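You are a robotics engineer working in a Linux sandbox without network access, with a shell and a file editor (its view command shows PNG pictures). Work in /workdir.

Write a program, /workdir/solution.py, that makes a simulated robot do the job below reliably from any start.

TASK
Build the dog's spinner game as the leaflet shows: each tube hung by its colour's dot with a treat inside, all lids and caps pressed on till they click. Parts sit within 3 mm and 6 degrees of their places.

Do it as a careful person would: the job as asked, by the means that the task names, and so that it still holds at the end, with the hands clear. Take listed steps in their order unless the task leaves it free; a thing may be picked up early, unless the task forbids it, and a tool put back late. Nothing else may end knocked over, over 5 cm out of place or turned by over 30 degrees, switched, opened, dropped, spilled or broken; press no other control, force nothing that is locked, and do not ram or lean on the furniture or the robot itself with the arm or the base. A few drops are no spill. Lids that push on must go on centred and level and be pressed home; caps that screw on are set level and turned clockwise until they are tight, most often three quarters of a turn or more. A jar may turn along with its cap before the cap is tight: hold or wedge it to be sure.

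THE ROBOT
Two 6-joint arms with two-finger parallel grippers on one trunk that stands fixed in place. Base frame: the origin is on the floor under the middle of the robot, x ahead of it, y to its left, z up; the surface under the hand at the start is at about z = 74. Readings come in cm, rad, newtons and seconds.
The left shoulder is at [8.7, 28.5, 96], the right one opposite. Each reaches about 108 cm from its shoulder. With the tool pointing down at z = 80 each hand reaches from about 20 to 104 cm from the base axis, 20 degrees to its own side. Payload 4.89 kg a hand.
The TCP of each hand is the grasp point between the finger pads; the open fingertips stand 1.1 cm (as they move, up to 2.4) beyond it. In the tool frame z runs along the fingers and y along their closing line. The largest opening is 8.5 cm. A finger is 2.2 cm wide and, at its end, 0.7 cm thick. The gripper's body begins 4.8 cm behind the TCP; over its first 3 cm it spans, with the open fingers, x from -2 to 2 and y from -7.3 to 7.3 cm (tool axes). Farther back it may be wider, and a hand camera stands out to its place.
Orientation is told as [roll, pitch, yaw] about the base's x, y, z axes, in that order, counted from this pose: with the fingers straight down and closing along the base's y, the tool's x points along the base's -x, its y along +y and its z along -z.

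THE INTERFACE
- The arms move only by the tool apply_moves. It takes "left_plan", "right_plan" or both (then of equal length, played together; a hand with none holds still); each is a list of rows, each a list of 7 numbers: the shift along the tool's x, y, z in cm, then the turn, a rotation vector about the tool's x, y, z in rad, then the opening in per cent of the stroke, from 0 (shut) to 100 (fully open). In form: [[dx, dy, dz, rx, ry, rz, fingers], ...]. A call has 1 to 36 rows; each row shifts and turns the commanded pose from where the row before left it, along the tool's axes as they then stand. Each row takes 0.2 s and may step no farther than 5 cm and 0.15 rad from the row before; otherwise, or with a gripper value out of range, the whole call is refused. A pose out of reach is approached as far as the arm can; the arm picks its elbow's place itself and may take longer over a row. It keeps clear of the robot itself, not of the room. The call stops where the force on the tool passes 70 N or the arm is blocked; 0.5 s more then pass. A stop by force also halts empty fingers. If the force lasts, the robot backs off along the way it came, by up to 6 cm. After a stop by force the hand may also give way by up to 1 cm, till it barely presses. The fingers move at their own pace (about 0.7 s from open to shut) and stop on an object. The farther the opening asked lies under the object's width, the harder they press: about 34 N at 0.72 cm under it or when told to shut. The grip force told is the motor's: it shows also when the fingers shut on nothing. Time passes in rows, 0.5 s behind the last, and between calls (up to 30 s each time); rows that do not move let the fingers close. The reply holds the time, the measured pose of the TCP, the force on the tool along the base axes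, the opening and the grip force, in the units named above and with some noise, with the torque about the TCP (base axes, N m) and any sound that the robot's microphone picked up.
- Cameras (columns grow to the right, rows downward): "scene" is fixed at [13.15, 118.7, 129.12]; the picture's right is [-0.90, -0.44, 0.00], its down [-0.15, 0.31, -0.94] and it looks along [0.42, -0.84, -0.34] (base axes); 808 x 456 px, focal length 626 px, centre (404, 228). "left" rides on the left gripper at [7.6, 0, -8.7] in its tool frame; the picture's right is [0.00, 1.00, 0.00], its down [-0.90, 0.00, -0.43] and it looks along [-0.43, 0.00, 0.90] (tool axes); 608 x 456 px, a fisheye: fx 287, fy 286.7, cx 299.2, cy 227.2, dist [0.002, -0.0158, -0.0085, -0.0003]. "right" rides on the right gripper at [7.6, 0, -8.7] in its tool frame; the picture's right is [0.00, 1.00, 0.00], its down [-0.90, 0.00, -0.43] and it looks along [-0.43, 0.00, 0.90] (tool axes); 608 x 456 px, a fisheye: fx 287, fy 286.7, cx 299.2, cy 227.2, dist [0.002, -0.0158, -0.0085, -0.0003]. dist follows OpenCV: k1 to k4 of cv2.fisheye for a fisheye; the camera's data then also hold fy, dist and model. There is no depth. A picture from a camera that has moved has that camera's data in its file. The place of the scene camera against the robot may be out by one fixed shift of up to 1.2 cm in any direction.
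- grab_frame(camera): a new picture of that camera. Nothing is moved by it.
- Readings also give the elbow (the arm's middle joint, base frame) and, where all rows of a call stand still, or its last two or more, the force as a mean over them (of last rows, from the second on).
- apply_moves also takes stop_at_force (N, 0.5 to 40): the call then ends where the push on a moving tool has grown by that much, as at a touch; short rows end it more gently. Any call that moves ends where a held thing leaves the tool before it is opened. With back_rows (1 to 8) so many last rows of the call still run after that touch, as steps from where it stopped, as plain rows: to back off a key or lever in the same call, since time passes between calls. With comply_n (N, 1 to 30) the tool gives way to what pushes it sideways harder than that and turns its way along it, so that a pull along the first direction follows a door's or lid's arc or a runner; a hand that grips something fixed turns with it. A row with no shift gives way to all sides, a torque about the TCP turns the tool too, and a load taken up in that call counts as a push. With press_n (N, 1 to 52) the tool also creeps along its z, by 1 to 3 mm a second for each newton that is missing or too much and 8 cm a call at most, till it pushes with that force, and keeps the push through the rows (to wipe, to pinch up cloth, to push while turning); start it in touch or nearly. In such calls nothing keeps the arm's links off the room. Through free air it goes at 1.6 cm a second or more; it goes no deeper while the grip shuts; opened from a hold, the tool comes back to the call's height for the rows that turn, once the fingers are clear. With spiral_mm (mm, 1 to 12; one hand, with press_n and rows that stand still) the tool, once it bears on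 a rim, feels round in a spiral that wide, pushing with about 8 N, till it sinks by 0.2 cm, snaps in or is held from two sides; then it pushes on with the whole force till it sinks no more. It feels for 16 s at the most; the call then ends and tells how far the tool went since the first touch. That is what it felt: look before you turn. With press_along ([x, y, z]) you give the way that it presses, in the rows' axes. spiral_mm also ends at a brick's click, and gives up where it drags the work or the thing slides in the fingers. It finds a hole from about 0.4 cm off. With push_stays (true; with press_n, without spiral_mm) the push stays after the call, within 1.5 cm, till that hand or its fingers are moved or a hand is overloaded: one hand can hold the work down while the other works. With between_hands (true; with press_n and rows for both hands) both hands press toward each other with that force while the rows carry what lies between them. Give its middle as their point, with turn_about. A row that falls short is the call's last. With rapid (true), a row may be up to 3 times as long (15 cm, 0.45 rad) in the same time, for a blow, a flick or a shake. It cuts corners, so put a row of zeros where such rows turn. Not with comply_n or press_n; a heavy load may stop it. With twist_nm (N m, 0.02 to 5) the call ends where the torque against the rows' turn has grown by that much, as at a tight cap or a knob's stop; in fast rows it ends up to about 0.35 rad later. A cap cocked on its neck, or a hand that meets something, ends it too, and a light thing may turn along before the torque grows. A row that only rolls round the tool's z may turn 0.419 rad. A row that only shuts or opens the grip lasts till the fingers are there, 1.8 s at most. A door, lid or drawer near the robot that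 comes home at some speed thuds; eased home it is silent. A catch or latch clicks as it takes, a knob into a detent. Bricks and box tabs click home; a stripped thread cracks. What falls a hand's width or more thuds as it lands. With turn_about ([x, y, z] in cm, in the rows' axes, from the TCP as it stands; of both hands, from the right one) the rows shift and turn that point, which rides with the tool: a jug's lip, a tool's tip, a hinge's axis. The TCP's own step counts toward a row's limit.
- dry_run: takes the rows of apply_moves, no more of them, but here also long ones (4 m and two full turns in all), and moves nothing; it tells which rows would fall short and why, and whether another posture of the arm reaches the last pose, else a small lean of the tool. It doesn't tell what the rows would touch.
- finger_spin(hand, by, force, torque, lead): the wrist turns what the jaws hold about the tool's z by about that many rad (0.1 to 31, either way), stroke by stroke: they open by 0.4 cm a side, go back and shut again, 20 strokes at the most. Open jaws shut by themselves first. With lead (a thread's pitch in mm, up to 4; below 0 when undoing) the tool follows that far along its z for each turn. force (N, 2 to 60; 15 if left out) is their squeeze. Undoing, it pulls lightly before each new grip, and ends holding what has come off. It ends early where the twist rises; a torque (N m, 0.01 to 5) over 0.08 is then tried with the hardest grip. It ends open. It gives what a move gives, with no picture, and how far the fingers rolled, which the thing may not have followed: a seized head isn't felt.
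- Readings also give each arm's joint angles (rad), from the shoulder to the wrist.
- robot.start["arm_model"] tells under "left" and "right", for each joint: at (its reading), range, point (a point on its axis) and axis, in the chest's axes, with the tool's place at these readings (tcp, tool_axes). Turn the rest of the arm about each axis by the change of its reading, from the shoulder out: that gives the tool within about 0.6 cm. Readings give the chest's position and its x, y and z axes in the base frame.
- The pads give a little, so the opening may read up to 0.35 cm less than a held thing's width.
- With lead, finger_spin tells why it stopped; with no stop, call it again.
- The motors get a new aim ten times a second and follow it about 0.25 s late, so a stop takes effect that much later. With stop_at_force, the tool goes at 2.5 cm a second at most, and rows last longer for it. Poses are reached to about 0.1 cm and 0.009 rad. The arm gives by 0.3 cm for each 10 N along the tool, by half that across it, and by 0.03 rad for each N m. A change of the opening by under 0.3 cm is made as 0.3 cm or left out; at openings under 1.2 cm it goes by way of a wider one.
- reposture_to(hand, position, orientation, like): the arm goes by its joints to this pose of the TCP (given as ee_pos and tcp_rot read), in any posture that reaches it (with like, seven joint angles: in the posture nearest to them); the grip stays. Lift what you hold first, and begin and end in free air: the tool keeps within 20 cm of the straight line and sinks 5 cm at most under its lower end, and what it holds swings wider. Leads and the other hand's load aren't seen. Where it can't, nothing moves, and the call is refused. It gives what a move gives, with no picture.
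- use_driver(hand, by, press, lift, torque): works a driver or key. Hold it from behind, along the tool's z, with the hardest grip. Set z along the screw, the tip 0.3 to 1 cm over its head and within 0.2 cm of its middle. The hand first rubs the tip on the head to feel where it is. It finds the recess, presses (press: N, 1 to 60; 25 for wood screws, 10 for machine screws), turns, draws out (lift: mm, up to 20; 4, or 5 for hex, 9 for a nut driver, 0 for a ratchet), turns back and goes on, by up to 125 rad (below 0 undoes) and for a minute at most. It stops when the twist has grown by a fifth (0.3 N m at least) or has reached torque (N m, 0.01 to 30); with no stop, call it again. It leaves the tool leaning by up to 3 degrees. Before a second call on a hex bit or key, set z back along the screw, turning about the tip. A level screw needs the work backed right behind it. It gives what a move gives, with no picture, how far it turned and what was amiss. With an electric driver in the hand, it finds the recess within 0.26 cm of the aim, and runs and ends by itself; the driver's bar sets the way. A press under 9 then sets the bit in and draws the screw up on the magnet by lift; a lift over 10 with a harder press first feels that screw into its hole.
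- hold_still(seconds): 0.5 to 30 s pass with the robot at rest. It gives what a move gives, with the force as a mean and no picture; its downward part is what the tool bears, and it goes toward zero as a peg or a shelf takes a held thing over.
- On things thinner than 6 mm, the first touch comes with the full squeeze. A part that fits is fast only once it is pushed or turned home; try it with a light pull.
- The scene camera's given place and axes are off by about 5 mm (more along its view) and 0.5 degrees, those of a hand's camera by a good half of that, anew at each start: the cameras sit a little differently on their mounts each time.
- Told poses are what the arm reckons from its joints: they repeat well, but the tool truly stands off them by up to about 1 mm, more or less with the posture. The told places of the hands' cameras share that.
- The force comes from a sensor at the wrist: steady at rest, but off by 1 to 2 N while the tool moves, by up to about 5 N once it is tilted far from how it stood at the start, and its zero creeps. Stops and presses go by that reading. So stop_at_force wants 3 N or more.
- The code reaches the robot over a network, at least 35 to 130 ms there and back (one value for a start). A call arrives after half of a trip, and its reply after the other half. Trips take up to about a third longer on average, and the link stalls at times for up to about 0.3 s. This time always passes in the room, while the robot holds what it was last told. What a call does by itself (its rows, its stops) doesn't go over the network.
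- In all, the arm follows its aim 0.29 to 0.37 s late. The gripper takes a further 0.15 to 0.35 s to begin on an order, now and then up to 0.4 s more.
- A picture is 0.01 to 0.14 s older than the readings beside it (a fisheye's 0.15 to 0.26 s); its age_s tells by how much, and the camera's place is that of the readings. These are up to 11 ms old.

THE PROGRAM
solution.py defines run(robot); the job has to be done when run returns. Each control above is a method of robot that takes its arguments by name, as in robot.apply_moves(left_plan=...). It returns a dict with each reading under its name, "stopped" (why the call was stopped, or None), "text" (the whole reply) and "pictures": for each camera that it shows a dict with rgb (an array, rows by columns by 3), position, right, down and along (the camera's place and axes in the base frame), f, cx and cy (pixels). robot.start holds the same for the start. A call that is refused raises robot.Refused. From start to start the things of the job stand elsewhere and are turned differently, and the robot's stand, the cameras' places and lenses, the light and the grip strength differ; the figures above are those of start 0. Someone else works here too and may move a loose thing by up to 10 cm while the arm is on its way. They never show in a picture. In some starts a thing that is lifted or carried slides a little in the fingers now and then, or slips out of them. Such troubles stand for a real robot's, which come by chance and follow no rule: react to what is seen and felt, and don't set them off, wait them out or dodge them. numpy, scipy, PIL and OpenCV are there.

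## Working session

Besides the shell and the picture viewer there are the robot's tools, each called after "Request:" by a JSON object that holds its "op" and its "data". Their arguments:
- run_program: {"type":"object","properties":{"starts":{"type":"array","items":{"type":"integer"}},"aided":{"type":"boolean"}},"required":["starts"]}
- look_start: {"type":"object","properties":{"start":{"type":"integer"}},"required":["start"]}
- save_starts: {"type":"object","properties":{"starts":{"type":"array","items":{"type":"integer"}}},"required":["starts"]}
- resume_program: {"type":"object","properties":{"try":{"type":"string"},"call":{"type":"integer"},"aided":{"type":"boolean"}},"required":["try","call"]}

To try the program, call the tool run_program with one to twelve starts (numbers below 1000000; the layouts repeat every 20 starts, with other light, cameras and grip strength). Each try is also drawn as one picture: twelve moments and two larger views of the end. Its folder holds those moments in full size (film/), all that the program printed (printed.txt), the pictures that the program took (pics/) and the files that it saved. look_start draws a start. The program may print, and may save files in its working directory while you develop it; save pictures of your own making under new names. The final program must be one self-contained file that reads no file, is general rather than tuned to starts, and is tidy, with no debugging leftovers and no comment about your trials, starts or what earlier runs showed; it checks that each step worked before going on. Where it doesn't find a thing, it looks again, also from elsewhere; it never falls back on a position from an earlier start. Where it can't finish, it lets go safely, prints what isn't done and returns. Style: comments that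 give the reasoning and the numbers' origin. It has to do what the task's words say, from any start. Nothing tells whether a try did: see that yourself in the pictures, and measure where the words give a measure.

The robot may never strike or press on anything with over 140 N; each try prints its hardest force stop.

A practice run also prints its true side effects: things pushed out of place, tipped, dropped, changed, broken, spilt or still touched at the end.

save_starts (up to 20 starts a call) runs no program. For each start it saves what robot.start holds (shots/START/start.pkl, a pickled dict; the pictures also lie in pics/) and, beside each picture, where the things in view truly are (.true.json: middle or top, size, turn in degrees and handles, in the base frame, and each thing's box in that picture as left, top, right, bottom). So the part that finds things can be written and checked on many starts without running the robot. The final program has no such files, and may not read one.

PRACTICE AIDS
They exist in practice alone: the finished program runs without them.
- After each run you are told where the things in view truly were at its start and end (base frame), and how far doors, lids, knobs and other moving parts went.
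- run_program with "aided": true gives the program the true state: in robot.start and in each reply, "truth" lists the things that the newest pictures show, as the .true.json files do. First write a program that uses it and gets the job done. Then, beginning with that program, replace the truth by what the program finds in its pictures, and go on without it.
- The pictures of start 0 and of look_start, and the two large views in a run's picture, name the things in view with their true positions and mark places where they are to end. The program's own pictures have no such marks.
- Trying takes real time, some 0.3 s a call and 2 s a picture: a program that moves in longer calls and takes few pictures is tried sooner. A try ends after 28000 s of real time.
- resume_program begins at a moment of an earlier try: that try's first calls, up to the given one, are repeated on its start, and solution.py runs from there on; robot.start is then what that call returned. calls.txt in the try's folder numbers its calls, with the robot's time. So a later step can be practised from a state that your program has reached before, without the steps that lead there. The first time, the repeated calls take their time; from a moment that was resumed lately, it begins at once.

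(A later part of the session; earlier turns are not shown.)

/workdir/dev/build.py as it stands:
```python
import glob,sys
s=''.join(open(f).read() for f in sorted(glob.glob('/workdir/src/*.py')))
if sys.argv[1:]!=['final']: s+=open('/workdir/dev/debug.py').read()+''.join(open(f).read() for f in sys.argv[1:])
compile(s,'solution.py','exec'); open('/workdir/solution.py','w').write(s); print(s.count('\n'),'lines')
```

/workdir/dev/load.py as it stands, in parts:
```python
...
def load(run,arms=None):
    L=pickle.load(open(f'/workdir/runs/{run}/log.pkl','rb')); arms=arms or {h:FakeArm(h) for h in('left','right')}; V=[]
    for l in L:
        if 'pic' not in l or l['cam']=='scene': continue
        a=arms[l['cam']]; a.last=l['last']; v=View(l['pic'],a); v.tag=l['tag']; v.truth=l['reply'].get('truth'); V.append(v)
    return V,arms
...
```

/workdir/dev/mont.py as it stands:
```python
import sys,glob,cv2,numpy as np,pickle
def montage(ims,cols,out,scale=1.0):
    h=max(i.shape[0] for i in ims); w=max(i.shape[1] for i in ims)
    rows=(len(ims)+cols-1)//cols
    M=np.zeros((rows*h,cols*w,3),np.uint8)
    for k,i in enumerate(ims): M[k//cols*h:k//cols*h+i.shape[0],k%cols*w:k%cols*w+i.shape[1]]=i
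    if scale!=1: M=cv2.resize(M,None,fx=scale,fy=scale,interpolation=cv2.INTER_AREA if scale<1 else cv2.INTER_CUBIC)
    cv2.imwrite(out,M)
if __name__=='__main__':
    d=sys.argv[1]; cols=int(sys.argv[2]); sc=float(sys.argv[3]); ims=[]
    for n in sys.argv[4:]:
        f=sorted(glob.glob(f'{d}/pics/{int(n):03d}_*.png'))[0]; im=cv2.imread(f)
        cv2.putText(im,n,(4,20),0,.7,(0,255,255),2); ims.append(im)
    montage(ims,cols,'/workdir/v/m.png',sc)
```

```bash
cd /workdir && cat src/h_job.py
```

```text
# ---------------------------------------------------------------------------- the job

SURVEY_HEIGHT = 31.0  # over the table: the fingertips pass 3 cm over the card stands
TOUCH = 4.0  # stop_at_force wants 3 N or more
STIFFNESS = 17.0  # N for each cm that the aim lies beyond a touch: the arm and the pads give
# How far over its seat a part first meets its mate: the slot's depth, the hubs' way down the posts, the skirt.
ENTRY = {'post': BOARD_TOP - SLOT_FLOOR, 'tube': 2.5, 'treat': 0, 'lid': SKIRT, 'cap': SKIRT}
SEATED = 0.45  # a part that stops nearer than this to its seat has gone in: the least entry is 1 cm
LID_TURN = 13 * DEG  # a lid sits without strain when its corners lie about midway between the tube's
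LID_TILT = 15 * DEG
PATIENCE = 6  # setbacks in a row, with no part gained, after which the job is given up


class Job:
    def __init__(self, robot):
        self.robot = robot
        self.arms = [Arm(robot, 'right'), Arm(robot, 'left')]
        self.scene = Scene()
        self.planner = Planner(self.scene, self.arms)
        self.calibrated = False
        self.doubted = []  # neighbours that seemed moved once; the survey that followed settled that

    # ---- moving about

    def parking(self, arm):
        return tool_pose((48, 48 * arm.side, self.scene.table + SURVEY_HEIGHT), 0)

    def travel(self, arm, goal, opening=None):
        """Straight up, over everything to the goal and straight down to it. The other arm makes way."""
        for other in self.arms:
            if other is not arm and np.linalg.norm(other.aim[:3, 3] - self.parking(other)[:3, 3]) > 3:
                self.route(other, self.parking(other))
        self.route(arm, goal, opening)

    def route(self, arm, goal, opening=None):
        room, carried, widest = self.scene.room(arm.load), arm.carried(), max(arm.opening(), opening or 0)
        start, end = self.scene.aloft(arm.aim, carried), self.scene.aloft(goal, carried)
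        best = None
        # Where the hand would swing into a stand or out of reach, it turns nearer to the robot.
        for back, up in itertools.product((0, 8, 16, 24), (0, 3, 7)):
            turns = [pose((-back, 0, up)) @ T for T in (start, end)] if back or up else []
            corners = [start] + turns + [end]
            worth = min(min(room.clearance(np.vstack([arm.body(T, widest), carry(T, carried)])), 3) * (arm.slack(T) > -0.5)
                        for a, b in zip(corners, corners[1:]) for T in arm.between(a, b, 2.0))
            if best is None or worth > best[0]:
                best = worth, corners
            if worth == 3:
                break
        if not best[0]:
            raise Setback(f'the {arm.name} arm has no free way')
        if start[2, 3] > arm.aim[2, 3] + 0.5:
            arm.go(start)
        arm.go(*best[1][1:], *([goal] if end[2, 3] > goal[2, 3] else []), opening=opening)

    # ---- looking over the table

    def sweep(self, shift, yaw):
        """Each camera takes six pictures of its half; the farthest row leans to see the stands."""
        views = []
        for arm in self.arms:
            for x, y, lean in ((48, 42, 0), (64, 42, 0), (78, 42, 12), (78, 13, 12), (64, 13, 0), (48, 13, 0)):
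                at = (x - shift, (y + shift) * arm.side, self.scene.table + SURVEY_HEIGHT)
                self.travel(arm, tool_pose(at, yaw * arm.side, lean * DEG), STROKE)
                views.append(arm.look())
            if arm.cast is None:
                arm.cast = table_tint(views[-6:], self.scene.table)
        return views

    def close_views(self, point):
        """Up to three pictures of a point from just over the parts, each from another side."""
        arm, views, room = self.arms[int(point[1] > 0)], [], self.scene.room()
        for yaws in ((-70, -45), (0, -20, 20), (70, 45)):
            poses = [self.scene.aloft(tool_pose(point + (2 - lean / 2) * heading(yaw * DEG), yaw * DEG, lean * DEG))
                     for lean in (0, 20) for yaw in yaws]
            poses = [T for T in poses if self.planner.strain(arm, T, room, STROKE) < CRAMPED[1]]
            if poses:
                self.travel(arm, poses[0], STROKE)
                views.append(arm.look())
        return views

    def calibrate_cameras(self):
        """Four close views of the board, turned and leant, show where each camera really sits."""
        scene, heights = self.scene, []
        for arm in self.arms[::-1]:
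            views = []
            x, y = min(scene.board[0, 3] - 2, 76), scene.board[1, 3] + 3 * arm.side
            for back, yaw, lean in ((0, -75, 0), (0, 75, 0), (2, 0, -15), (2, 0, 28)):
                self.travel(arm, tool_pose((x - back, y, scene.table + 17), yaw * DEG, lean * DEG))
                views.append(arm.look())
            scene.board[2, 3] = TABLE  # a camera that sits off along its view has misjudged this height
            for _ in range(3):
                scene.board, support = calibrate(arm, views, scene.board, ())
            if not support > FOUND:
                arm.mount = np.zeros(6)
                raise Setback('the board was not where it had been seen')
            heights.append(scene.board[2, 3])
        scene.table, self.calibrated = np.mean(heights), True

    def look_over_table(self):
        """Finds the board and the parts. While some are missing, it looks closer and from elsewhere."""
        scene = self.scene
        views = self.sweep(0, 0)
        scene.find_board(Survey(views, scene.table))
        if not self.calibrated:
            self.calibrate_cameras()
        survey, swept_twice = Survey(views, scene.table), False
        fallen = bool(scene.parts)  # at first all parts stand as they were laid out
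        scene.confirm_parts(survey)
        for _ in range(5):
            hints = scene.find_parts(survey, fallen)
            if not scene.missing() or fallen and swept_twice and not hints:
                break
            if hints:
                views = views + [view for point in hints[:4] for view in self.close_views(point)]
            elif not swept_twice:
                views, swept_twice = views + self.sweep(8, 50 * DEG), True
            survey, fallen = Survey(views, scene.table), True

    # ---- taking a part

    def pick(self, grip):
        scene, arm, part, in_hand = self.scene, grip.arm, grip.part, grip.in_hand()
        turn = 0 if part.round else 0.1

        def aimed():
            return levelled(part.pose @ inverse(in_hand))

        self.travel(arm, scene.aloft(grip.tool), grip.opening)
        view = arm.look()
        if not scene.measure(part, view, (0.6, 0.6, 0, 0, 0, turn)):
            raise Setback(f'the {part.kind} is not where it was')
        # Something that stood within 16 cm may have been moved under the hand.
        for other in scene.loose():
            if other not in [part] + self.doubted and np.linalg.norm((other.pose - part.pose)[:2, 3]) < 16:
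                if scene.has_gone(other, view):
                    self.doubted.append(other)
                    raise Setback(f'a {other.kind} has been moved')
        if arm.move(scene.aloft(aimed()), aimed(), touch=TOUCH + 1):
            raise Setback(f'the fingers met something on the way to the {part.kind}')
        if not scene.measure(part, arm.look(), (0.3, 0.3, 0.05, 0, 0, turn / 2)):
            raise Setback(f'the {part.kind} is not between the fingers')
        miss = inverse(arm.measured()) @ aimed()
        if np.linalg.norm(miss[:2, 3]) > 0.15 or abs(miss[1, 0]) > 0.03:
            arm.move(aimed(), touch=TOUCH + 1)
        if part.kind == 'treat':
            self.close_softly(arm, grip.width)
        elif part.kind == 'lid' and part.upright:
            self.close_on_flats(arm, part, grip.opening)
        else:
            arm.move(opening=0)
        arm.take(part)
        if abs(arm.opening() - grip.width) > 0.45:
            raise Setback(f'the fingers have not closed on the {part.kind}')
        self.check_load(arm, arm.look(), play=0.1)

    @staticmethod
    def close_softly(arm, width):
        """A treat dents from 7 N on, so the opening is narrowed by half millimetres until it is just
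        held. The jaws make no step under 3 mm: each comes from a wider opening."""
        for under in np.arange(0.08, 0.4, 0.05):
            arm.move(opening=width - under + 0.45)
            arm.move(opening=width - under)
            if arm.squeeze() > 1.3:
                break

    @staticmethod
    def close_on_flats(arm, lid, opening):
        """Finds the lid's flats by feel and grips it on two of them; its pose then tells its turn.

        It is 1.7 mm narrower across flats than across corners. Three grips a third of a facet
        apart give both its width and where the flats lie; the next ones make sure.
        """
        start, flats = arm.aim, np.linspace(-FACET / 2, FACET / 2, 61)
        turns, widths = [0.0, FACET / 3, -FACET / 3], []
        for k in range(7):
            if k:
                arm.move(opening=opening)
                arm.move(spun(start, turns[k], lid.middle()))
            arm.move(opening=0)
            widths.append(arm.opening())
            if k < 2:
                continue
            shares = np.cos(FACET / 2 - abs(wrap(np.subtract.outer(flats, turns), FACET)))
            if k == 2:
                across_corners = min(widths / shares, key=np.std).mean()
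            if widths[-1] < across_corners * np.cos(FACET / 2) + 0.03:
                break
            recent = 0.3 ** np.arange(k, -1, -1)  # a grip may have turned the lid
            turns.append(flats[((widths - across_corners * shares) ** 2 @ recent).argmin()])
        lid.pose = level(lid.pose[:3, 3], yaw_of(arm.measured()[:3, 1]) + FACET / 2)

    def check_load(self, arm, view, play=0.02):
        """Makes sure that the part is in the fingers, and measures how it sits there: within `play`
        of where it was, unless it has slid."""
        part = arm.load
        if not arm.holds():
            raise Setback(f'the {part.kind} has slipped out of the fingers')
        part.pose = view.tool @ arm.load_pose
        about, others = view.tool @ pose((0, 0, 1)), self.scene.things(part)  # where the pads bear
        T, support = fit(part.shape, part.pose, [view], (play, play, 0, 0, 0, 0), others, about)
        # Between the pads a part can slide along the tool's x and z and turn about its y. So free a
        # fit errs along the line of sight, the more the smaller the part, and is held back there.
        spread = (0.8, 0.15, 0.8, 0, 0.15 * (part.kind != 'treat'), 0.1 * (part.kind == 'tube'))
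        slid, better = fit(part.shape, part.pose, [view], spread, others, about, 7 if part.kind in ('cap', 'treat') else 3)
        if better > np.nan_to_num(support) + 0.12:
            T, support = slid, better
        # The fingers hide much of the outline and glare can wash it out. The last measure then stands.
        if support > 0.8 * FOUND:
            part.pose, arm.load_pose = T, inverse(view.tool) @ T

    def lower(self, arm, goal):
        """Carries the load over the goal and lowers it until it stands. A treat is too soft to be felt landing."""
        T = arm.tool_for(goal)
        self.travel(arm, self.scene.aloft(T, arm.carried()))
        arm.move(raised(T, 0 if arm.load.kind == 'treat' else -0.6), touch=TOUCH)

    def set_down(self, arm, goal):
        """Puts the load on the table."""
        self.travel(arm, self.scene.aloft(arm.tool_for(goal), arm.carried()))
        self.check_load(arm, arm.look())
        self.lower(arm, goal)
        if not arm.holds():
            raise Setback(f'the {arm.load.kind} has slipped out of the fingers')
        part = arm.release()
        part.pose = pose((*part.middle()[:2], self.scene.table)) @ part.rest_nearest(part.pose)

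    # ---- putting it in its place

    def lookout(self, arm, T, mouth):
        """A pose over T from which the camera sees the rim of a tube's mouth past the load."""
        poses = [pose(ahead * heading(yaw_and_lean(T)[0])) @ raised(T, 3) for ahead in (0, 2, 4, 6)]
        for tried in poses:
            to_load = inverse(tried @ arm.load_pose)
            if arm.slack(tried) < 0:
                break
            T = tried
            if arm.load.shape.hides(carry(to_load, circle(2.1, 0, 12) + mouth), carry(to_load @ T, CAMERA), 0.1).mean() < 0.3:
                break
        return T

    def install(self, plan):
        scene, arm, part, place = self.scene, plan.grip.arm, plan.grip.part, plan.place
        kind, tube = part.kind, scene.fitted('tube', place) if part.kind in ('treat', 'lid') else None
        turn = yaw_of(plan.goal[:3, 0]) - yaw_of(scene.board[:3, 0])
        if kind == 'lid':
            turn = yaw_of((plan.tool @ arm.load_pose)[:3, 0]) - yaw_of(scene.board[:3, 0])
            turn -= wrap(turn - LID_TURN, FACET)

        def seat():
            """The tool's pose with the part in its place; a treat's is just over the tube's mouth."""
            goal = scene.home(kind, place) @ level((0, 0, 0), turn)
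            if kind == 'treat':
                goal[:3, 3] = scene.mouth(place) - 0.15 * UP
            return arm.tool_for(goal)

        def look():
            view = arm.look()
            self.check_load(arm, view)
            scene.measure_board(view)
            return view

        def has_gone_in():
            if not arm.holds():
                raise Setback(f'the {kind} has slipped out of the fingers')
            return (arm.measured() - seat())[2, 3] < SEATED

        for aside in (0, 0, 0.15, -0.15):
            over = scene.aloft(seat(), arm.carried())
            self.travel(arm, self.lookout(arm, over, scene.mouth(place)) if tube else over)
            view = look()
            if tube and not scene.measure_swing(tube, view) and scene.has_gone(tube, view):
                scene.forget(tube)
                raise Setback('a tube no longer hangs in its place')
            # A cap passes the lids with 2 mm to spare. Where a part has met something, it next goes a little aside.
            way = pose(aside * scene.board[:3, 0]) @ seat()
            if arm.move(scene.aloft(way, arm.carried()), raised(way, ENTRY[kind] + 1), touch=TOUCH + 1):
                continue
            look()
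            if kind == 'treat':
                arm.move(seat(), touch=TOUCH)
            elif kind == 'lid':
                self.hook_on(arm, seat(), scene.mouth(place))
            else:
                arm.move(raised(seat(), ENTRY[kind] + 0.6), raised(seat(), -0.5), touch=TOUCH)
                if not has_gone_in():
                    arm.feel_in()
            if has_gone_in():
                break
        else:
            raise Setback(f'the {kind} does not go in')
        part.clicked = kind in ('lid', 'cap') and self.press(arm, 30)  # what the grip's friction bears
        arm.release()
        part.place, part.pose = place, scene.home(kind, place) @ level((0, 0, 0), turn)
        if kind == 'lid':
            tube.pose = scene.home('tube', place)

    def hook_on(self, arm, seat, mouth):
        """Puts a lid on as a hand would: tilted, one edge of its skirt first. With only 1 mm of play it
        would land on the rim; so that edge goes down well outside the tube, draws it into the
        skirt's round, and the lid is then tipped level over it."""
        middle = (seat @ arm.load_pose)[:3, 3]
        room = self.scene.room(arm.load)

        def held(low_side, tilt, height, outside):
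            edge = mouth + (2.1 + outside) * low_side + height * UP
            return pose(edge, tilt * np.cross(UP, low_side)) @ pose(-middle - SKIRT_RADIUS * low_side) @ seat

        def awkward(low_side):
            T = held(low_side, LID_TILT, 0.8, 0.6)
            return self.planner.strain(arm, T, room, arm.opening()) + abs(yaw_and_lean(T)[1])

        forward = heading(yaw_and_lean(seat)[0])
        low_side = min(-forward, forward, key=awkward)
        depth = -0.42 * SKIRT  # deep enough to catch, and clear of the lid's top
        for way in ((LID_TILT, 0.8, 0.6), (LID_TILT, depth, 0.6), (LID_TILT, depth, -0.1),
                    (LID_TILT / 2, depth, -0.1), (0, depth, -0.05)):
            if arm.move(held(low_side, *way), step=0.3, touch=TOUCH):
                arm.move(raised(arm.aim, 1.5))
                return
        arm.move(raised(seat, -0.5), step=0.3, touch=TOUCH)

    @staticmethod
    def press(arm, most):
        """Pushes straight down from a touch, harder step by step, until it clicks or `most` N are reached."""
        start, zero, clicked = arm.aim, arm.force()[2] - 2, 'snap' in arm.heard
        depth = 0.0
        while not clicked and depth < most / STIFFNESS + 0.3 and arm.force()[2] - zero < most:
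            depth += 0.4
            arm.move(raised(start, -depth), step=0.2)
            clicked = 'snap' in arm.heard
        # The arm springs back by what the force had bent it; the fingers open only once it has.
        arm.move(raised(arm.aim, max(0, arm.force()[2] - zero - 2) / STIFFNESS))
        return clicked

    def press_home(self, part):
        """Presses a lid or cap with the fingertips, which bear more than the grip's friction."""
        scene, opening = self.scene, 2.8  # the tips stand on a lid's ring, to both sides of the pins
        top = carry(part.pose, (0, 0, part.shape.high[2]))
        room, options = scene.room(part, *scene.mates(part.kind, part.place)), []
        for arm, half_turn, lean in itertools.product(self.arms, (0, np.pi), (0, 8 * DEG, -8 * DEG)):
            T = tool_pose(top, yaw_of(scene.board[:3, 0]) + half_turn, lean) @ pose((0, 0, -fingertip(opening)))
            options.append((self.planner.strain(arm, T, room, opening) + 40 * abs(lean) - 0.01 * arm.side * top[1], arm, T))
        cost, arm, T = min(options, key=lambda option: option[0])
        if cost == np.inf:
            raise Setback(f'the {part.kind} is out of reach for a press')
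        self.travel(arm, raised(scene.aloft(T), 2), opening)
        scene.measure_board(arm.look())
        T = pose(carry(part.pose, (0, 0, part.shape.high[2])) - top) @ T
        arm.move(raised(T, 1.0), raised(T, -0.6), touch=TOUCH)
        part.clicked = self.press(arm, 52)  # push fits take up to 45 N

    def confirm(self, arm, part):
        """Looks at a part that has just been fitted, with the camera straight over it."""
        yaw, lean = yaw_and_lean(arm.aim)
        T = self.scene.aloft(tool_pose(part.middle(), yaw, lean))
        over = pose((*(part.middle() - carry(T, CAMERA))[:2], 0)) @ T
        self.travel(arm, over if self.planner.strain(arm, over, self.scene.room(), arm.opening()) < np.inf else T)
        view = arm.look()
        self.scene.measure_board(view)
        if self.scene.has_gone(part, view):
            self.scene.forget(part)
            raise Setback(f'the {part.kind} has not stayed in its place')

    # ---- the whole

    def free_hands(self):
        """Puts what a hand still holds back where it was taken, and lifts the hands."""
        for arm in self.arms:
            with contextlib.suppress(Setback):
                if arm.load and arm.holds():
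                    self.lower(arm, arm.taken_from)
            if arm.load:
                arm.release().pose = arm.taken_from

    def step(self):
        plan = self.planner.next_plan()
        self.planner.failed.append(plan.grip)
        self.pick(plan.grip)
        arm, part = plan.grip.arm, plan.grip.part
        if plan.place is None:
            self.set_down(arm, plan.goal)
        else:
            self.install(plan)
            for _ in range(2):
                if part.kind in ('lid', 'cap') and not part.clicked:
                    self.press_home(part)
            if part.kind not in ('post', 'treat'):  # a post was felt home, and a tube's floor is too dark to see
                self.confirm(arm, part)
        self.planner.failed.pop()

    def build(self):
        for arm in self.arms:
            arm.move(raised(arm.aim, max(0, self.scene.table + SURVEY_HEIGHT - arm.aim[2, 3])))
        setbacks = most_fitted = 0
        while setbacks < PATIENCE:
            try:
                self.look_over_table()
                for _ in range(40):  # 17 parts, and room for detours
                    if self.scene.stage() is None:
                        return
                    self.step()
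                raise Setback('the detours lead nowhere')
            except (Setback, self.robot.Refused) as why:
                print('Looking again:', why)
                self.free_hands()
                fitted = sum(part.place is not None for part in self.scene.parts)
                setbacks, most_fitted = 1 if fitted > most_fitted else setbacks + 1, max(fitted, most_fitted)

    def finish(self):
        """Takes the hands away and tells what isn't done."""
        for arm in self.arms:
            with contextlib.suppress(Setback):
                self.route(arm, self.parking(arm))
        scene = self.scene
        undone = [f'{kind} {place + 1} is not in its place' for kind in STAGES for place in scene.open_places(kind)]
        undone += [f'{part.kind} {part.place + 1} has not clicked' for part in scene.parts
                   if part.kind in ('lid', 'cap') and part.place is not None and not part.clicked]
        print('Not done: ' + '; '.join(undone) if undone else 'Done.')


def run(robot):
    job = Job(robot)
    job.build()
    job.finish()
```

```bash
cd /workdir && python3 dev/build.py final && cat dev/debug.py && cat dev/drop.py && cat dev/cases.py
```

```text
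1853 lines


# ======================= development hooks (not part of the final file)
import pickle, re, time, traceback
np.set_printoptions(precision=2, suppress=True, linewidth=200)
_LOG, _TR, _S = [], [], {'truth': None}
_NAMES = {'post': 'forked post', 'lid': 'tube lid', 'cap': 'post cap', 'treat': 'treat ball', 'tube': ' tube', 'board': 'spinner board'}
def _tr(*a): _TR.append(f'[{len(_LOG)}] ' + ' '.join(str(x) for x in a))
def _dump():
    pickle.dump(_LOG, open('calls.pkl', 'wb')); open('trace.txt', 'w').write('\n'.join(_TR) + '\n')
class _Logged:
    def __init__(s, r):
        s.r = r; s.start = r.start; s.Refused = r.Refused
        pickle.dump({k: v for k, v in r.start.items() if k != 'pictures'}, open('start0.pkl', 'wb'))
    def __getattr__(s, name):
        def call(**kw):
            r = getattr(s.r, name)(**kw); d = {k: v for k, v in r.items() if k not in ('pictures', 'text')}
            if r.get('pictures'): d['pictures'] = {c: {k: v for k, v in p.items() if k != 'rgb'} for c, p in r['pictures'].items()}
            _LOG.append((name, kw, d)); _S['text'] = r.get('text')
            if name == 'grab_frame': _S['truth'] = r.get('truth')
            return r
        return call
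def _err(kind, T):
    c = carry(T, SHAPES[kind].centre); s = f'at {c} tilt {np.degrees(angle_between(T[:3, 2], np.array([0, 0, 1.]))):.1f}'
    m = [t for t in _S['truth'] or [] if t['name'].endswith(_NAMES[kind]) and np.linalg.norm(c - t['centre']) < 2.5]
    if m:
        t = min(m, key=lambda t: np.linalg.norm(c - t['centre']))
        s += f" | err {c - t['centre']} tt {t['tilt']}" + ('' if kind == 'treat' else f" yaw {(np.degrees(np.arctan2(T[1, 0], T[0, 0])) - t['yaw'] + 90) % 180 - 90:.1f}")
    return s
def _wrap(cls, name, after=None, before=None):
    if not hasattr(cls, name): return
    f = getattr(cls, name); static = isinstance(cls.__dict__.get(name), staticmethod)
    def g(*a, **k):
        if before: before(*a, **k)
        r = f(*a, **k)
        if after: after(r, *a, **k)
        return r
    setattr(cls, name, staticmethod(g) if static else g)
_fit = fit
def fit(*a, **k):
    r = _fit(*a, **k); _S['fit'] = r; _S.setdefault('sups', []).append(r[1]); _S.setdefault('fits', []).append((len(_LOG), a, k, r)) if _S.get('keep') else 0; return r
def _moved(r, arm, *goals, **k):
    m = arm.measured(); miss = inverse(goals[-1] if goals else arm.aim) @ m
    _LOG[-1][2]['aim'] = goals[-1] if goals else arm.aim
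    if k.get('touch') or r or arm.heard or k.get('step', 4) < 1 or not goals:
        _tr('   move', arm.name[0], 'z', round(m[2, 3], 2), 'miss', miss[:3, 3], 'F', arm.force(), 'op', arm.opening(), arm.squeeze(), arm.heard, (r or '')[:75].replace('the force on the tool changed by', 'TOUCH') if r and 'changed by' not in r else 'TOUCH' if r else '')
_wrap(Arm, 'move', _moved)
_wrap(Arm, 'feel_in', lambda r, a: _tr('   SPIRAL', a.aim[:3, 3], a.heard, re.findall(r'first touch: (.*)', _S['text']), (a.readings['stopped'] or '')[30:90]))
_wrap(Scene, 'measure', lambda r, j, p, *a, **k: _tr('   measure', p.kind, round(float(_S['fit'][1]), 2), _err(p.kind, _S['fit'][0])))
_wrap(Scene, 'has_gone', lambda r, j, p, v: _S['fit'] and _tr('   gone?', p.kind, p.place, r, round(float(_S['fit'][1]), 2)), before=lambda *a: _S.update(fit=None))
_wrap(Scene, 'measure_board', lambda r, j, v: _tr('   board', round(float(_S['fit'][1]), 2), _err('board', j.board)))
_wrap(Job, 'check_load', lambda r, j, arm, *a, **k: _tr('   load', carry(arm.load_pose, arm.load.shape.centre), np.degrees(arm.load_pose[:2, 2]), 'sup', np.array(_S['sups'][-2:]), _err(arm.load.kind, arm.load.pose)))
_wrap(Job, 'pick', before=lambda j, g: _tr('PICK', g.part.kind, g.arm.name, g.part.pose[:3, 3], 'up', round(g.part.pose[2, 2], 2), 'yaw/lean', np.degrees(yaw_and_lean(g.tool)).round(), 'w', round(g.width, 2), round(g.opening, 2), 'cost', round(g.cost, 1)))
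_wrap(Job, 'install', before=lambda j, p: _tr('INSTALL', p.grip.part.kind, p.place), after=lambda r, *a: _dump())
_wrap(Job, 'set_down', before=lambda j, a, g, *r: _tr('SET DOWN', g[:3, 3], round(g[2, 2], 2)))
_wrap(Job, 'press_home', before=lambda j, *a: _tr('PRESS HOME'))
_wrap(Job, 'confirm', before=lambda j, a, p: _tr('CONFIRM', p.kind, p.place))
_wrap(Job, 'close_views', before=lambda j, p: _tr('CLOSE VIEWS', p))
_wrap(Survey, 'search', lambda r, s, k, c, pl, *a: (len(pl) > 1 or r and r[0][1] < .6) and _tr('   search', k, [(carry(T, SHAPES[k].centre).round(1).tolist(), round(T[2, 2], 1), round(float(g), 2)) for T, g in r[:4]]))
_wrap(Job, 'look_over_table', lambda r, j, *a: _tr('SURVEY table', round(j.scene.table, 2), 'wall', round(j.scene.wall, 1), [a.mount for a in j.arms], 'missing', j.scene.missing(), [(p.kind, p.pose[:2, 3].round().astype(int).tolist(), round(p.pose[2, 2])) for p in j.scene.loose()]))
_wrap(Job, 'calibrate_cameras', lambda r, j: pickle.dump({a.name: (a.mount, a.cast) for a in j.arms}, open('mounts.pkl', 'wb')))
_sb = Setback.__init__
Setback.__init__ = lambda s, *a: (_tr('SETBACK', *a), _sb(s, *a))[1]
_run = run
def run(robot):
    t = time.process_time()
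    try: _run(_Logged(robot))
    except Exception: _tr('CRASH', traceback.format_exc()); print(traceback.format_exc()[-400:])
    _tr('END cpu', round(time.process_time() - t)); _dump()


# ---- practice rig: lets go of parts in mid-air to exercise the recovery
_KINDS = ('post',)
_rng = np.random.default_rng()
_inst = Job.install
def _drop_install(j, plan):
    arm, part = plan.grip.arm, plan.grip.part
    if part.kind in _KINDS and not _S.get('dropped'):
        _S['dropped'] = True
        a, b = j.scene.aloft(arm.aim, arm.carried()), j.scene.aloft(plan.tool, arm.carried())
        share = _rng.choice([0, 0, _rng.uniform(.2, .9), 1])
        way = arm.between(a, b, 1.0); T = way[int(share * (len(way) - 1))]
        j.travel(arm, T)
        tilt = _rng.normal(0, 3.5 * DEG, 3) * [1, 1, 0]
        arm.move(arm.aim @ pose(turn=tilt))
        w = arm.opening(); arm.move(opening=w + 1.0); heard = arm.heard; arm.move(levelled(arm.aim), opening=0)
        _tr('DROPPED', part.kind, 'share', round(float(share), 2), T[:3, 3], heard, [(t['name'][-8:], t['centre'], t['tilt']) for t in arm.readings.get('truth') or [] if t['tilt'] > 5 and 'treat' not in t['name']])
        raise Setback('test drop')
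    _inst(j, plan); _S['dropped'] = False
Job.install = _drop_install
_stage = Scene.stage
Scene.stage = lambda s: (lambda k: k if k and STAGES.index(k) <= STAGES.index(_KINDS[-1]) or s.strays() else None)(_stage(s))
"""Offline test of the search for fallen parts on recorded surveys, with the rest of the scene from truth."""
from replay import *
NAMES={'forked post':'post','tube lid':'lid','post cap':'cap','treat ball':'treat','red tube':'tube','yellow tube':'tube','blue tube':'tube','spinner board':'board'}
COL={'red':RED,'yellow':YELLOW,'blue':BLUE}
def surveys(run):
    tr=open(f'/workdir/runs/{run}/trace.txt').read().split('\n'); out=[]; a=None; seen=set()
    for l in tr:
        m=re.match(r'\[(\d+)\] (SETBACK|SURVEY)',l)
        if not m: continue
        if m[2]=='SETBACK': a=int(m[1]); new='drop' in l or 'left the tool' in l or 'slipped' in l
        elif a is not None and new: out.append((a,int(m[1]))); a=None
    return out
def truth(views):
    T=[]
    for v in views[::-1]:
        for t in v.truth or []:
            if t['name'] in NAMES and not any(u['name']==t['name'] and np.linalg.norm(np.subtract(u['centre'],t['centre']))<1.5 for u in T): T.append(t)
    return T
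def scene_of(views,T):
    s=Scene(); s.table=74.03; s.dots=(RED,YELLOW,BLUE); targets=[]
    for t in T:
        k=NAMES[t['name']]; P=level((*t['centre'][:2],t['centre'][2]-SHAPES[k].centre[2]+.03),t['yaw']*DEG)
        if k=='board': s.board=P
        elif k!='treat' and t['tilt']>5: targets.append(t)
        else: s.parts.append(Part(k,COL.get(t['name'].split()[0]) or COLOURS[k],P,0 if t['centre'][2]>80.2 else None))
    return s,targets
if __name__=='__main__':
  for run in sys.argv[1:]:
    run,_,only=run.partition(':'); V,_,_=replay(run)
    for a,b in surveys(run):
        if only and a!=int(only): continue
        views=[v for n,v in V.items() if a<n<=b]; s,targets=scene_of(views,truth(views))
        if not targets: continue
        for vs in (views[:12],views):
            t0=time.time(); sv=Survey(vs,s.table); top=sv.table_top(); wall=sv.wall(s.board)
            sv.discount([(sh,T) for sh,T in s.things() if sh in (SHAPES['board'],SHAPES['post'],SHAPES['treat'])])
            kind=NAMES[targets[0]['name']]; colour=COL.get(targets[0]['name'].split()[0]) or COLOURS[kind]
            board=covered([(SHAPES['board'],s.board)],0); area=top&(XS<wall+4)[:,None]&~covered(s.things('board'),0.6)
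            places=[(r,area&~covered([(SHAPES['board'],s.board)],-2)) for r in RESTS[kind]]+[(raised(r,BOARD_TOP),area&board) for r in RESTS[kind]]
            r=sv.search(kind,colour,places,len(targets)+2,s.things()); out=''
            for T,g in r[:len(targets)+1]:
                c=carry(T,SHAPES[kind].centre); t=min(targets,key=lambda t:np.linalg.norm(c-t['centre'])); e=np.linalg.norm(c-t['centre'])
                out+=f" | g {g:.2f} "+(f"err {e:.1f} tilt {np.degrees(np.arccos(T[2,2])):.0f}/{t['tilt']}" if e<5 else f"BOGUS {c.round()}")+('C' if sv.saw_closely(c) else '')
            print(run[-7:],a,len(vs),len(targets),out,round(time.time()-t0),flush=True)
```

Request:
{"op": "run_program", "data": {"starts": [54,55]}}

```text
start 54: the program ran to its end; ended at 1201 s after 613 calls; force stops 0; side effects: none; picture: runs/034_start54/film.png
truly, at the start (base frame, cm): spinner board middle [85.2, -0.2, 75.3], turned 100.0 degrees; forked post middle [66.0, -38.1, 79.6], turned -170.0 degrees; forked post middle [59.7, -41.9, 79.6], turned -28.0 degrees; forked post middle [83.6, -42.4, 79.6], turned -70.0 degrees; forked post middle [81.7, -36.3, 79.6], turned 50.0 degrees; red tube middle [82.5, -29.1, 78.6], turned 173.0 degrees; treat ball middle [75.4, -22.3, 75.1], turned -126.0 degrees; yellow tube middle [91.3, -29.3, 78.6], turned 80.0 degrees; treat ball middle [60.6, -28.6, 75.1], turned -45.0 degrees; blue tube middle [67.7, -25.6, 78.6], turned -54.0 degrees; treat ball middle [58.8, -35.5, 75.1], turned -58.0 degrees; post cap middle [78.8, 20.4, 74.8], turned -81.0 degrees; post cap middle [84.1, 27.6, 74.8], turned -28.0 degrees; post cap middle [69.0, 11.1, 74.8], turned -47.0 degrees; post cap middle [74.7, 25.6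, 74.8], turned -111.0 degrees; tube lid middle [69.9, 36.3, 74.7], turned 54.0 degrees
truly, at the end (base frame, cm): spinner board middle [85.2, -0.3, 75.3], turned 99.0 degrees; forked post middle [84.5, 3.6, 80.6], turned -80.0 degrees; forked post middle [83.3, 11.2, 80.6], turned -81.0 degrees; forked post middle [87.1, -11.8, 80.6], turned -80.0 degrees; forked post middle [85.8, -4.2, 80.6], turned 100.0 degrees; red tube middle [86.4, -8.1, 83.0], turned -81.0 degrees; yellow tube middle [85.2, -0.4, 83.0], turned 100.0 degrees; blue tube middle [83.9, 7.5, 83.0], turned -81.0 degrees; post cap middle [78.8, 20.4, 74.8], turned -81.0 degrees; post cap middle [84.1, 27.6, 74.8], turned -28.0 degrees; post cap middle [69.0, 11.1, 74.8], turned -47.0 degrees; post cap middle [74.7, 25.6, 74.8], turned -111.0 degrees; tube lid middle [85.3, -0.4, 87.3], turned -38.0 degrees; tube lid middle [86.3, -8.1, 87.3], turned 23.0 degrees; tube lid middle [94.7, 36.5, 74.7], turned 58.0 degrees; purple button base middle [68.6, -53.7, 75.0], turned -90.0 degrees
Looking again: the lid is not between the fingers
Looking again: no lid is seen where it can be taken
Looking again: no lid is seen where it can be taken
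Looking again: no lid is seen where it can be taken
Looking again: no lid is seen where it can be taken
Looking again: no lid is seen where it can be taken
Looking again: no lid is seen where it can be taken
Not done: lid 3 is not in its place; cap 1 is not in its place; cap 2 is not in its place; cap 3 is not in its place; cap 4 is not in its place

start 55: the program ran to its end; ended at 886 s after 475 calls; force stops 0; side effects: none; picture: runs/034_start55/film.png
truly, at the start (base frame, cm): spinner board middle [77.4, 3.9, 75.3], turned -90.0 degrees; forked post middle [64.6, -11.9, 79.6], turned 162.0 degrees; forked post middle [62.6, -29.3, 79.6], turned -117.0 degrees; forked post middle [82.4, -24.9, 79.6], turned 82.0 degrees; forked post middle [56.5, -34.0, 79.6], turned -123.0 degrees; red tube middle [75.0, -20.2, 78.6], turned -75.0 degrees; treat ball middle [56.6, 10.7, 75.1], turned -121.0 degrees; yellow tube middle [88.7, -17.6, 78.6], turned 90.0 degrees; treat ball middle [63.8, 10.1, 75.1], turned 121.0 degrees; blue tube middle [56.2, -18.8, 78.6], turned -20.0 degrees; treat ball middle [69.6, -32.5, 75.1], turned -16.0 degrees; post cap middle [86.3, 31.3, 74.8], turned -164.0 degrees; post cap middle [74.9, 29.8, 74.8], turned -166.0 degrees; post cap middle [61.2, 21.0, 74.8], turned -88.0 degrees; post cap middle [59.0, 27.3, 74.8], turned -129.0 degrees; tube lid middle [61.7, 37.5, 74.7], turned -11.0 degrees
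truly, at the end (base frame, cm): spinner board middle [77.4, 3.9, 75.3], turned -90.0 degrees; forked post middle [77.5, 15.7, 80.6], turned 90.0 degrees; forked post middle [77.4, 0.0, 80.6], turned -90.0 degrees; forked post middle [77.5, 7.8, 80.6], turned 90.0 degrees; forked post middle [77.4, -7.8, 80.6], turned -90.0 degrees; red tube middle [77.5, 11.7, 83.0], turned -90.0 degrees; yellow tube middle [77.5, 3.9, 83.0], turned 90.0 degrees; blue tube middle [77.5, -4.0, 83.0], turned -90.0 degrees; treat ball middle [77.4, 4.0, 79.9], turned -17.0 degrees; post cap middle [77.4, 0.0, 86.0], turned -91.0 degrees; post cap middle [77.5, 7.8, 86.0], turned -91.0 degrees; post cap middle [77.4, -7.8, 86.0], turned 90.0 degrees; post cap middle [77.5, 15.7, 86.0], turned -90.0 degrees; tube lid middle [77.4, 11.7, 87.3], turned 72.0 degrees; tube lid middle [77.4, -4.0, 87.3], turned -77.0 degrees; tube lid middle [77.5, 3.9, 87.3], turned -167.0 degrees
Looking again: the right arm did not arrive: stopped in row 8 (right hand): the held thing left the tool; the commanded pose is now the measured one
Looking again: the cap is not between the fingers
Done.
```

View /workdir/runs/034_start54/film.png

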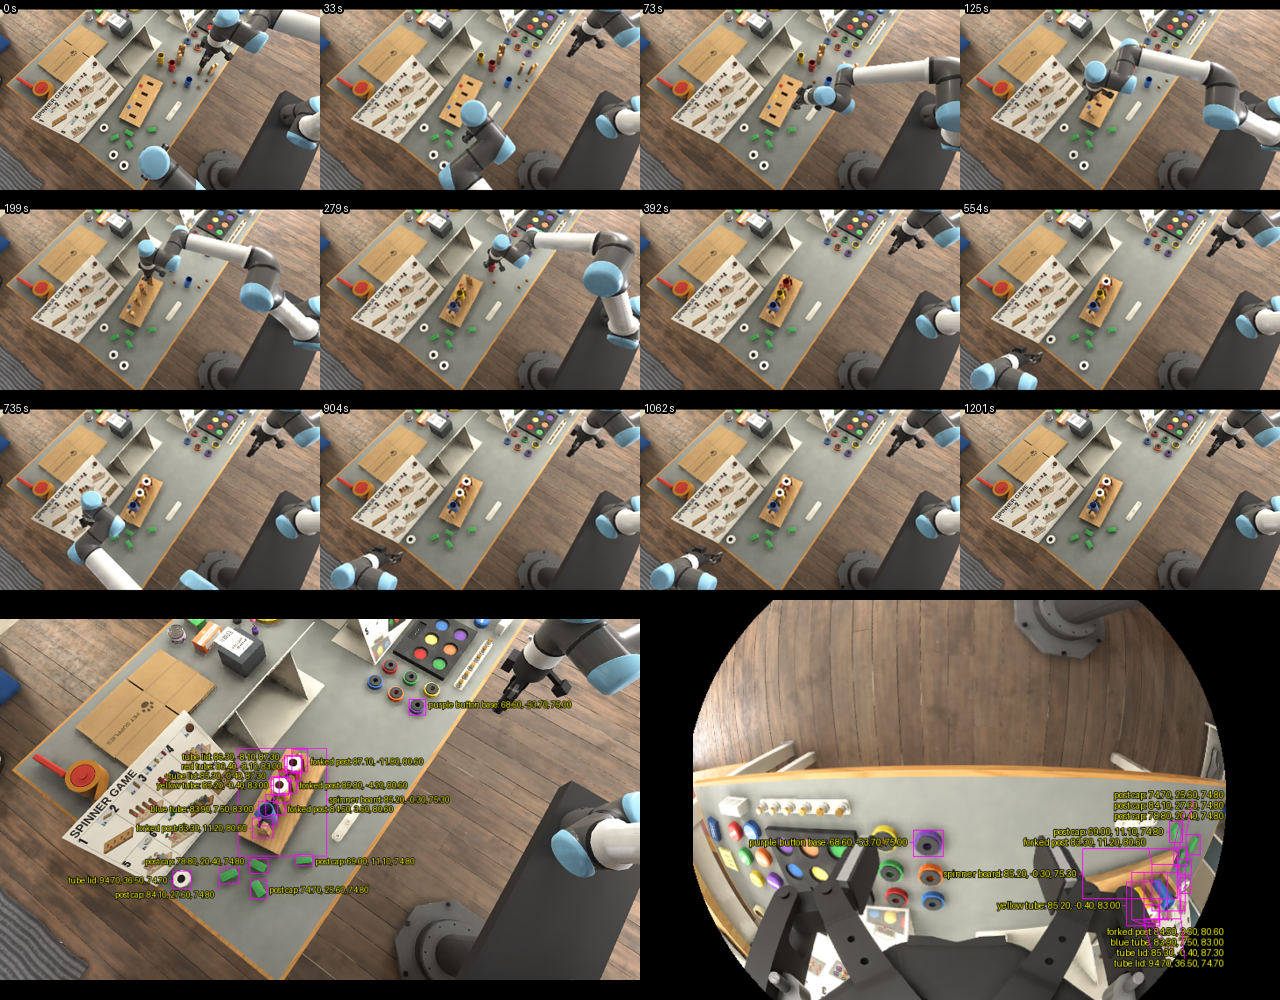

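```bash
cd /workdir && ls runs/034_start54 runs/034_start54/pics | head -30 && tail -n 120 runs/034_start54/calls.txt | cut -c1-200 | head -70; cat dev/replay.py; cat dev/rerun.py
```

```text
runs/034_start54:
calls.txt
film
film.png
pics
printed.txt
solution.py

runs/034_start54/pics:
000_left.json
000_left.png
000_right.json
000_right.png
000_scene.json
000_scene.png
006_right.json
006_right.png
008_right.json
008_right.png
011_right.json
011_right.png
013_right.json
013_right.png
015_right.json
015_right.png
018_right.json
018_right.png
022_left.json
022_left.png
024_left.json
494 966.4 s apply_moves
495 966.5 s grab_frame
496 969.9 s apply_moves
497 970.1 s grab_frame
498 973.4 s apply_moves
499 973.5 s grab_frame
500 977.5 s apply_moves
501 979.0 s apply_moves
502 979.1 s grab_frame
503 981.1 s apply_moves
504 981.2 s grab_frame
505 983.2 s apply_moves
506 983.3 s grab_frame
507 986.1 s apply_moves
508 986.2 s grab_frame
509 988.2 s apply_moves
510 988.3 s grab_frame
511 990.3 s apply_moves
512 990.4 s grab_frame
513 993.4 s apply_moves
514 995.0 s apply_moves
515 995.1 s grab_frame
516 997.1 s apply_moves
517 997.2 s grab_frame
518 999.2 s apply_moves
519 999.3 s grab_frame
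520 1002.1 s apply_moves
521 1002.2 s grab_frame
522 1004.2 s apply_moves
523 1004.3 s grab_frame
524 1006.3 s apply_moves
525 1006.4 s grab_frame
526 1015.1 s apply_moves
527 1015.5 s grab_frame
528 1018.9 s apply_moves
529 1019.0 s grab_frame
530 1022.4 s apply_moves
531 1022.5 s grab_frame
532 1030.8 s apply_moves
533 1031.0 s grab_frame
534 1034.3 s apply_moves
535 1034.5 s grab_frame
536 1037.9 s apply_moves
537 1038.0 s grab_frame
538 1046.3 s apply_moves
539 1046.5 s grab_frame
540 1049.8 s apply_moves
541 1050.0 s grab_frame
542 1053.4 s apply_moves
543 1053.5 s grab_frame
544 1062.0 s apply_moves
545 1062.1 s grab_frame
546 1065.5 s apply_moves
547 1065.7 s grab_frame
548 1069.0 s apply_moves
549 1069.2 s grab_frame
550 1077.7 s apply_moves
551 1077.8 s grab_frame
552 1081.2 s apply_moves
553 1081.4 s grab_frame
554 1084.8 s apply_moves
555 1084.9 s grab_frame
556 1088.8 s apply_moves
557 1090.3 s apply_moves
558 1090.4 s grab_frame
559 1092.4 s apply_moves
560 1092.5 s grab_frame
561 1094.5 s apply_moves
562 1094.7 s grab_frame
563 1097.4 s apply_moves
"""Offline access to a run: views[n] for the call index n (1-based as in trace) with truth."""
import sys,glob,pickle,os,re
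sys.path.insert(0,'/workdir/dev')
from load import *
def replay(run):
    d=f'/workdir/runs/{run}'; L=pickle.load(open(d+'/calls.pkl','rb')); last=pickle.load(open(d+'/start0.pkl','rb'))
    files=sorted(glob.glob(d+'/pics/*.png'),key=lambda f:int(os.path.basename(f).split('_')[0]))
    files=[f for f in files if not os.path.basename(f).startswith('000_')]
    arms={h:FakeArm(h) for h in('left','right')}; V={}; k=0
    tr=open(d+'/trace.txt').read()
    m=re.findall(r'SURVEY.*?\[array\(\[(.*?)\]\), array\(\[(.*?)\]\)\]',tr)
    if m:
        for h,s in zip(('right','left'),m[0]): arms[h].mount=np.array(eval('['+s+']'))
    if os.path.exists(d+'/mounts.pkl'):
        for h,(mo,ca) in pickle.load(open(d+'/mounts.pkl','rb')).items(): arms[h].mount=mo; arms[h].cast=ca
    for n,(name,kw,r) in enumerate(L,1):
        if name=='grab_frame':
            c=kw['camera']; f=files[k]; k+=1; assert c in f,(f,c)
            if c=='scene': continue
            p=dict(r['pictures'][c]); p['rgb']=cv2.imread(f)[:,:,::-1]; arms[c].last=last
            v=View(p,arms[c]); v.truth=r.get('truth'); v.file=f; v.n=n; V[n]=v
        elif 'left_ee_pos' in r: last=r
    return V,arms,L
if __name__=='__main__':
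    V,_,_=replay(sys.argv[1]); ims=[]
    for n in map(int,sys.argv[4:]):
        n=min(V,key=lambda k:abs(k-n)); im=V[n].rgb[:,:,::-1].copy(); cv2.putText(im,str(n),(4,20),0,.7,(0,255,255),2); ims.append(im)
    montage(ims,int(sys.argv[2]),'/workdir/v/m.png',float(sys.argv[3]))
"""Re-executes a run's own solution.py on its recorded replies. rerun(run, upto, hook) -> (namespace, job)"""
import sys,glob,pickle,os,cv2,numpy as np
class Stop(BaseException): pass
def rerun(run,upto=10**9,hook=None):
    d=f'/workdir/runs/{run}'; L=pickle.load(open(d+'/calls.pkl','rb'))
    files=sorted(glob.glob(d+'/pics/*.png'),key=lambda f:int(os.path.basename(f).split('_')[0]))
    files=[f for f in files if not os.path.basename(f).startswith('000_')]
    src=open(d+'/solution.py').read().split('# ======================= development hooks')[0]
    G={'__name__':'sol'}; import types; m=types.ModuleType('sol'); sys.modules['sol']=m; G=m.__dict__; exec(compile(src,d+'/solution.py','exec'),G)
    class R:
        start=pickle.load(open(d+'/start0.pkl','rb')); n=0; k=0
        class Refused(Exception): pass
        def __getattr__(s,name):
            def call(**kw):
                if R.n>=min(upto,len(L)): raise Stop
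                nm,kw0,r=L[R.n]; R.n+=1; assert nm==name,(R.n,nm,name); r=dict(r); r['text']=''
                if name=='grab_frame':
                    c=kw['camera']; p=dict(r['pictures'][c]); p['rgb']=cv2.imread(files[R.k])[:,:,::-1].copy(); R.k+=1; r['pictures']={c:p}
                R.last=r; return r
            return call
    G['R']=R; job=G['Job'](R())
    if hook: hook(G,job)
    try: job.build()
    except Stop: pass
    return G,job
```

```bash
cd /workdir && cat dev/t8.py dev/mc.py dev/load.py; grep -h SURVEY runs/*start14/trace.txt runs/*start34/trace.txt | cut -c1-80 | head; python3 - <<'E'
import json
j=json.load(open('runs/034_start54/pics/006_right.json')); print(j)
E
```

```text
from load import *
LAY=pickle.load(open('/workdir/dev/layouts.pkl','rb'))
class Rb: start=pickle.load(open('/workdir/shots/0/start.pkl','rb'))
COL={'red':RED,'yellow':YELLOW,'blue':BLUE}
WALL={1:89.6,2:84.4,3:94.4,5:89.6,8:89.6,9:79.2,11:84.4,12:99.6,14:99.6,16:89.6,18:79.6,19:84.4}
def world(i):
    j=Job(Rb); s=j.scene; s.dots=(RED,YELLOW,BLUE)
    for t in LAY[i]:
        T=level((*t['centre'][:2],74),t['yaw']*DEG)
        if t['n']=='board': s.board=T
        elif t['n'] in COL: s.parts.append(Part('tube',COL[t['n']],T))
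        else: s.parts.append(Part(t['n'],COLOURS[t['n']],T))
    s.wall=WALL.get(i,max(max(p.pose[0,3] for p in s.parts)+6,s.board[0,3]+15))
    s.top=(XS>s.wall-45)[:,None]&(abs(YS)<55)[None]; s.clutter=(XS>0)[:,None]&(YS<min(p.pose[1,3] for p in s.parts)-8)[None]
    return j
def dry(j,stop=None):
    out=''; s=j.scene
    for n in range(30):
        kind=s.stage()
        if not kind or kind==stop: break
        try: p=j.planner.next_plan()
        except Setback as e: return out+' FAIL '+str(e)
        g=p.grip; out+=f" {g.part.kind[:2]}:{g.arm.name[0]}{'T' if p.place is None else p.place}"+(f"/{yaw_and_lean(g.tool)[1]/DEG:.0f}" if abs(yaw_and_lean(g.tool)[1])>.01 else '')+('w' if g.part.kind=='post' and g.width>2 else '')+(f'({p.cost:.0f})' if p.cost>2.5 else '')
        g.part.pose=p.goal if p.place is None else s.home(kind,p.place); g.part.place=p.place
    return out
if __name__=='__main__':
    for i in map(int,sys.argv[1:]):
        t=time.time(); print(i,dry(world(i)),round(time.time()-t),flush=True)
def snapworld(name):
    d=pickle.load(open(f'/workdir/v/snap_{name}.pkl','rb')); j=Job(Rb); s=j.scene
    parts=d.pop('parts'); s.__dict__.update(d); s.parts=[Part(*p) for p in parts]; return j
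"""Monte Carlo: share of lying-post poses for which the planner gets the post home."""
from t8 import *
rng=np.random.default_rng(int(sys.argv[1])); kind=sys.argv[3] if len(sys.argv)>3 else 'post'
for it in range(int(sys.argv[2])):
    i=rng.integers(20); j=world(i); s=j.scene
    if kind!='post':
        for k,p in enumerate(s.loose('post')): p.place=k; p.pose=s.home('post',k)
    posts=s.loose(kind); p=posts[rng.integers(len(posts))]
    for k,q in enumerate([q for q in posts if q is not p][:rng.integers(4)] if kind=='post' else []): q.place=k; q.pose=s.home('post',k)
    rest=RESTS[kind][1+(kind=='post' and rng.random()<.3)]; origin=p.pose[:3,3].copy()
    for _ in range(200):
        a=rng.uniform(0,6.28); T=level(origin+rng.uniform(3,14)*heading(a),rng.uniform(0,6.28))@rest
        P=carry(T,p.shape.points)
        if P[:,0].max()<s.wall+.5 and P[:,0].min()>s.wall-47 and all(sh.solids[0].distance(carry(inverse(U),P)).min()>0.1 for sh,U in s.things(p)) and T[1,3]>YS[s.clutter.any(0)].max()+3: break
    p.pose=T; t=time.time(); out=dry(j,STAGES[STAGES.index(kind)+1])
    print(i,carry(T,p.shape.centre).round(0),'wall',round(s.wall-P[:,0].max(),1),'dir',round(yaw_of(T[:3,2])/DEG),out,round(time.time()-t),flush=True)
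import glob,pickle,sys,time
src=''.join(open(f).read() for f in sorted(glob.glob('/workdir/src/*.py')))
exec(compile(src,'solution','exec'),globals())
np.set_printoptions(precision=3,suppress=True,linewidth=170)
sys.path.insert(0,'/workdir/dev')
from mont import montage
class FakeArm:
    def __init__(s,name): s.name=name; s.mount=np.zeros(6); s.last=None; s.cast=None; s.offsets=[]
    def measured(s):
        T=pose(s.last[s.name+'_ee_pos']); T[:3,:3]=Rotation.from_euler('xyz',s.last[s.name+'_tcp_rot']).as_matrix()@DOWN; return T
    def opening(s): return s.last[s.name+'_opening']
def load(run,arms=None):
    L=pickle.load(open(f'/workdir/runs/{run}/log.pkl','rb')); arms=arms or {h:FakeArm(h) for h in('left','right')}; V=[]
    for l in L:
        if 'pic' not in l or l['cam']=='scene': continue
        a=arms[l['cam']]; a.last=l['last']; v=View(l['pic'],a); v.tag=l['tag']; v.truth=l['reply'].get('truth'); V.append(v)
    return V,arms
def draw(view,items,others=(),half=None,scale=3,size=None):
    """crop around first item with outline dots"""
    sh,T=items[0]; uv=view.project(carry(T,sh.corners)); c=(uv.min(0)+uv.max(0))/2; half=half or (uv.max(0)-uv.min(0)).max()/2+10
    if size: scale=size/2/half
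    n=int(2*half*scale); M=np.array([[scale,0,n/2-scale*c[0]],[0,scale,n/2-scale*c[1]]])
    im=cv2.warpAffine(view.rgb[:,:,::-1].copy(),M,(n,n),flags=cv2.INTER_CUBIC)
    for sh,T in items:
        P,_=sh.outline(carry(inverse(T),view.camera()[:3,3])); P=carry(T,P); ok=view.shows(P,others)
        for q in view.project(P[ok])@M[:,:2].T+M[:,2]: cv2.circle(im,(int(q[0]*16),int(q[1]*16)),14,(255,0,255),-1,cv2.LINE_AA,4)
    return im
[45] SURVEY table 74.02 wall 99.2 [array([ 0.13, -0.15,  0.24,  0.  , -0.01,  0.
[201] SURVEY table 74.02 wall 99.2 [array([ 0.13, -0.15,  0.24,  0.  , -0.01,  0
[246] SURVEY table 74.02 wall 99.2 [array([ 0.13, -0.15,  0.24,  0.  , -0.01,  0
{'position': [40.38, -41.99, 113.55], 'right': [-0.0036, 1.0, 0.0006], 'down': [0.9027, 0.0029, 0.4304], 'along': [0.4304, 0.0021, -0.9027], 'f': 287.0, 'cx': 299.2, 'cy': 227.2, 'fy': 286.7, 'dist': [0.002, -0.0158, -0.0085, -0.0003], 'model': 'fisheye', 'age_s': 0.206}grep: runs/*start14/trace.txt: No such file or directory
```

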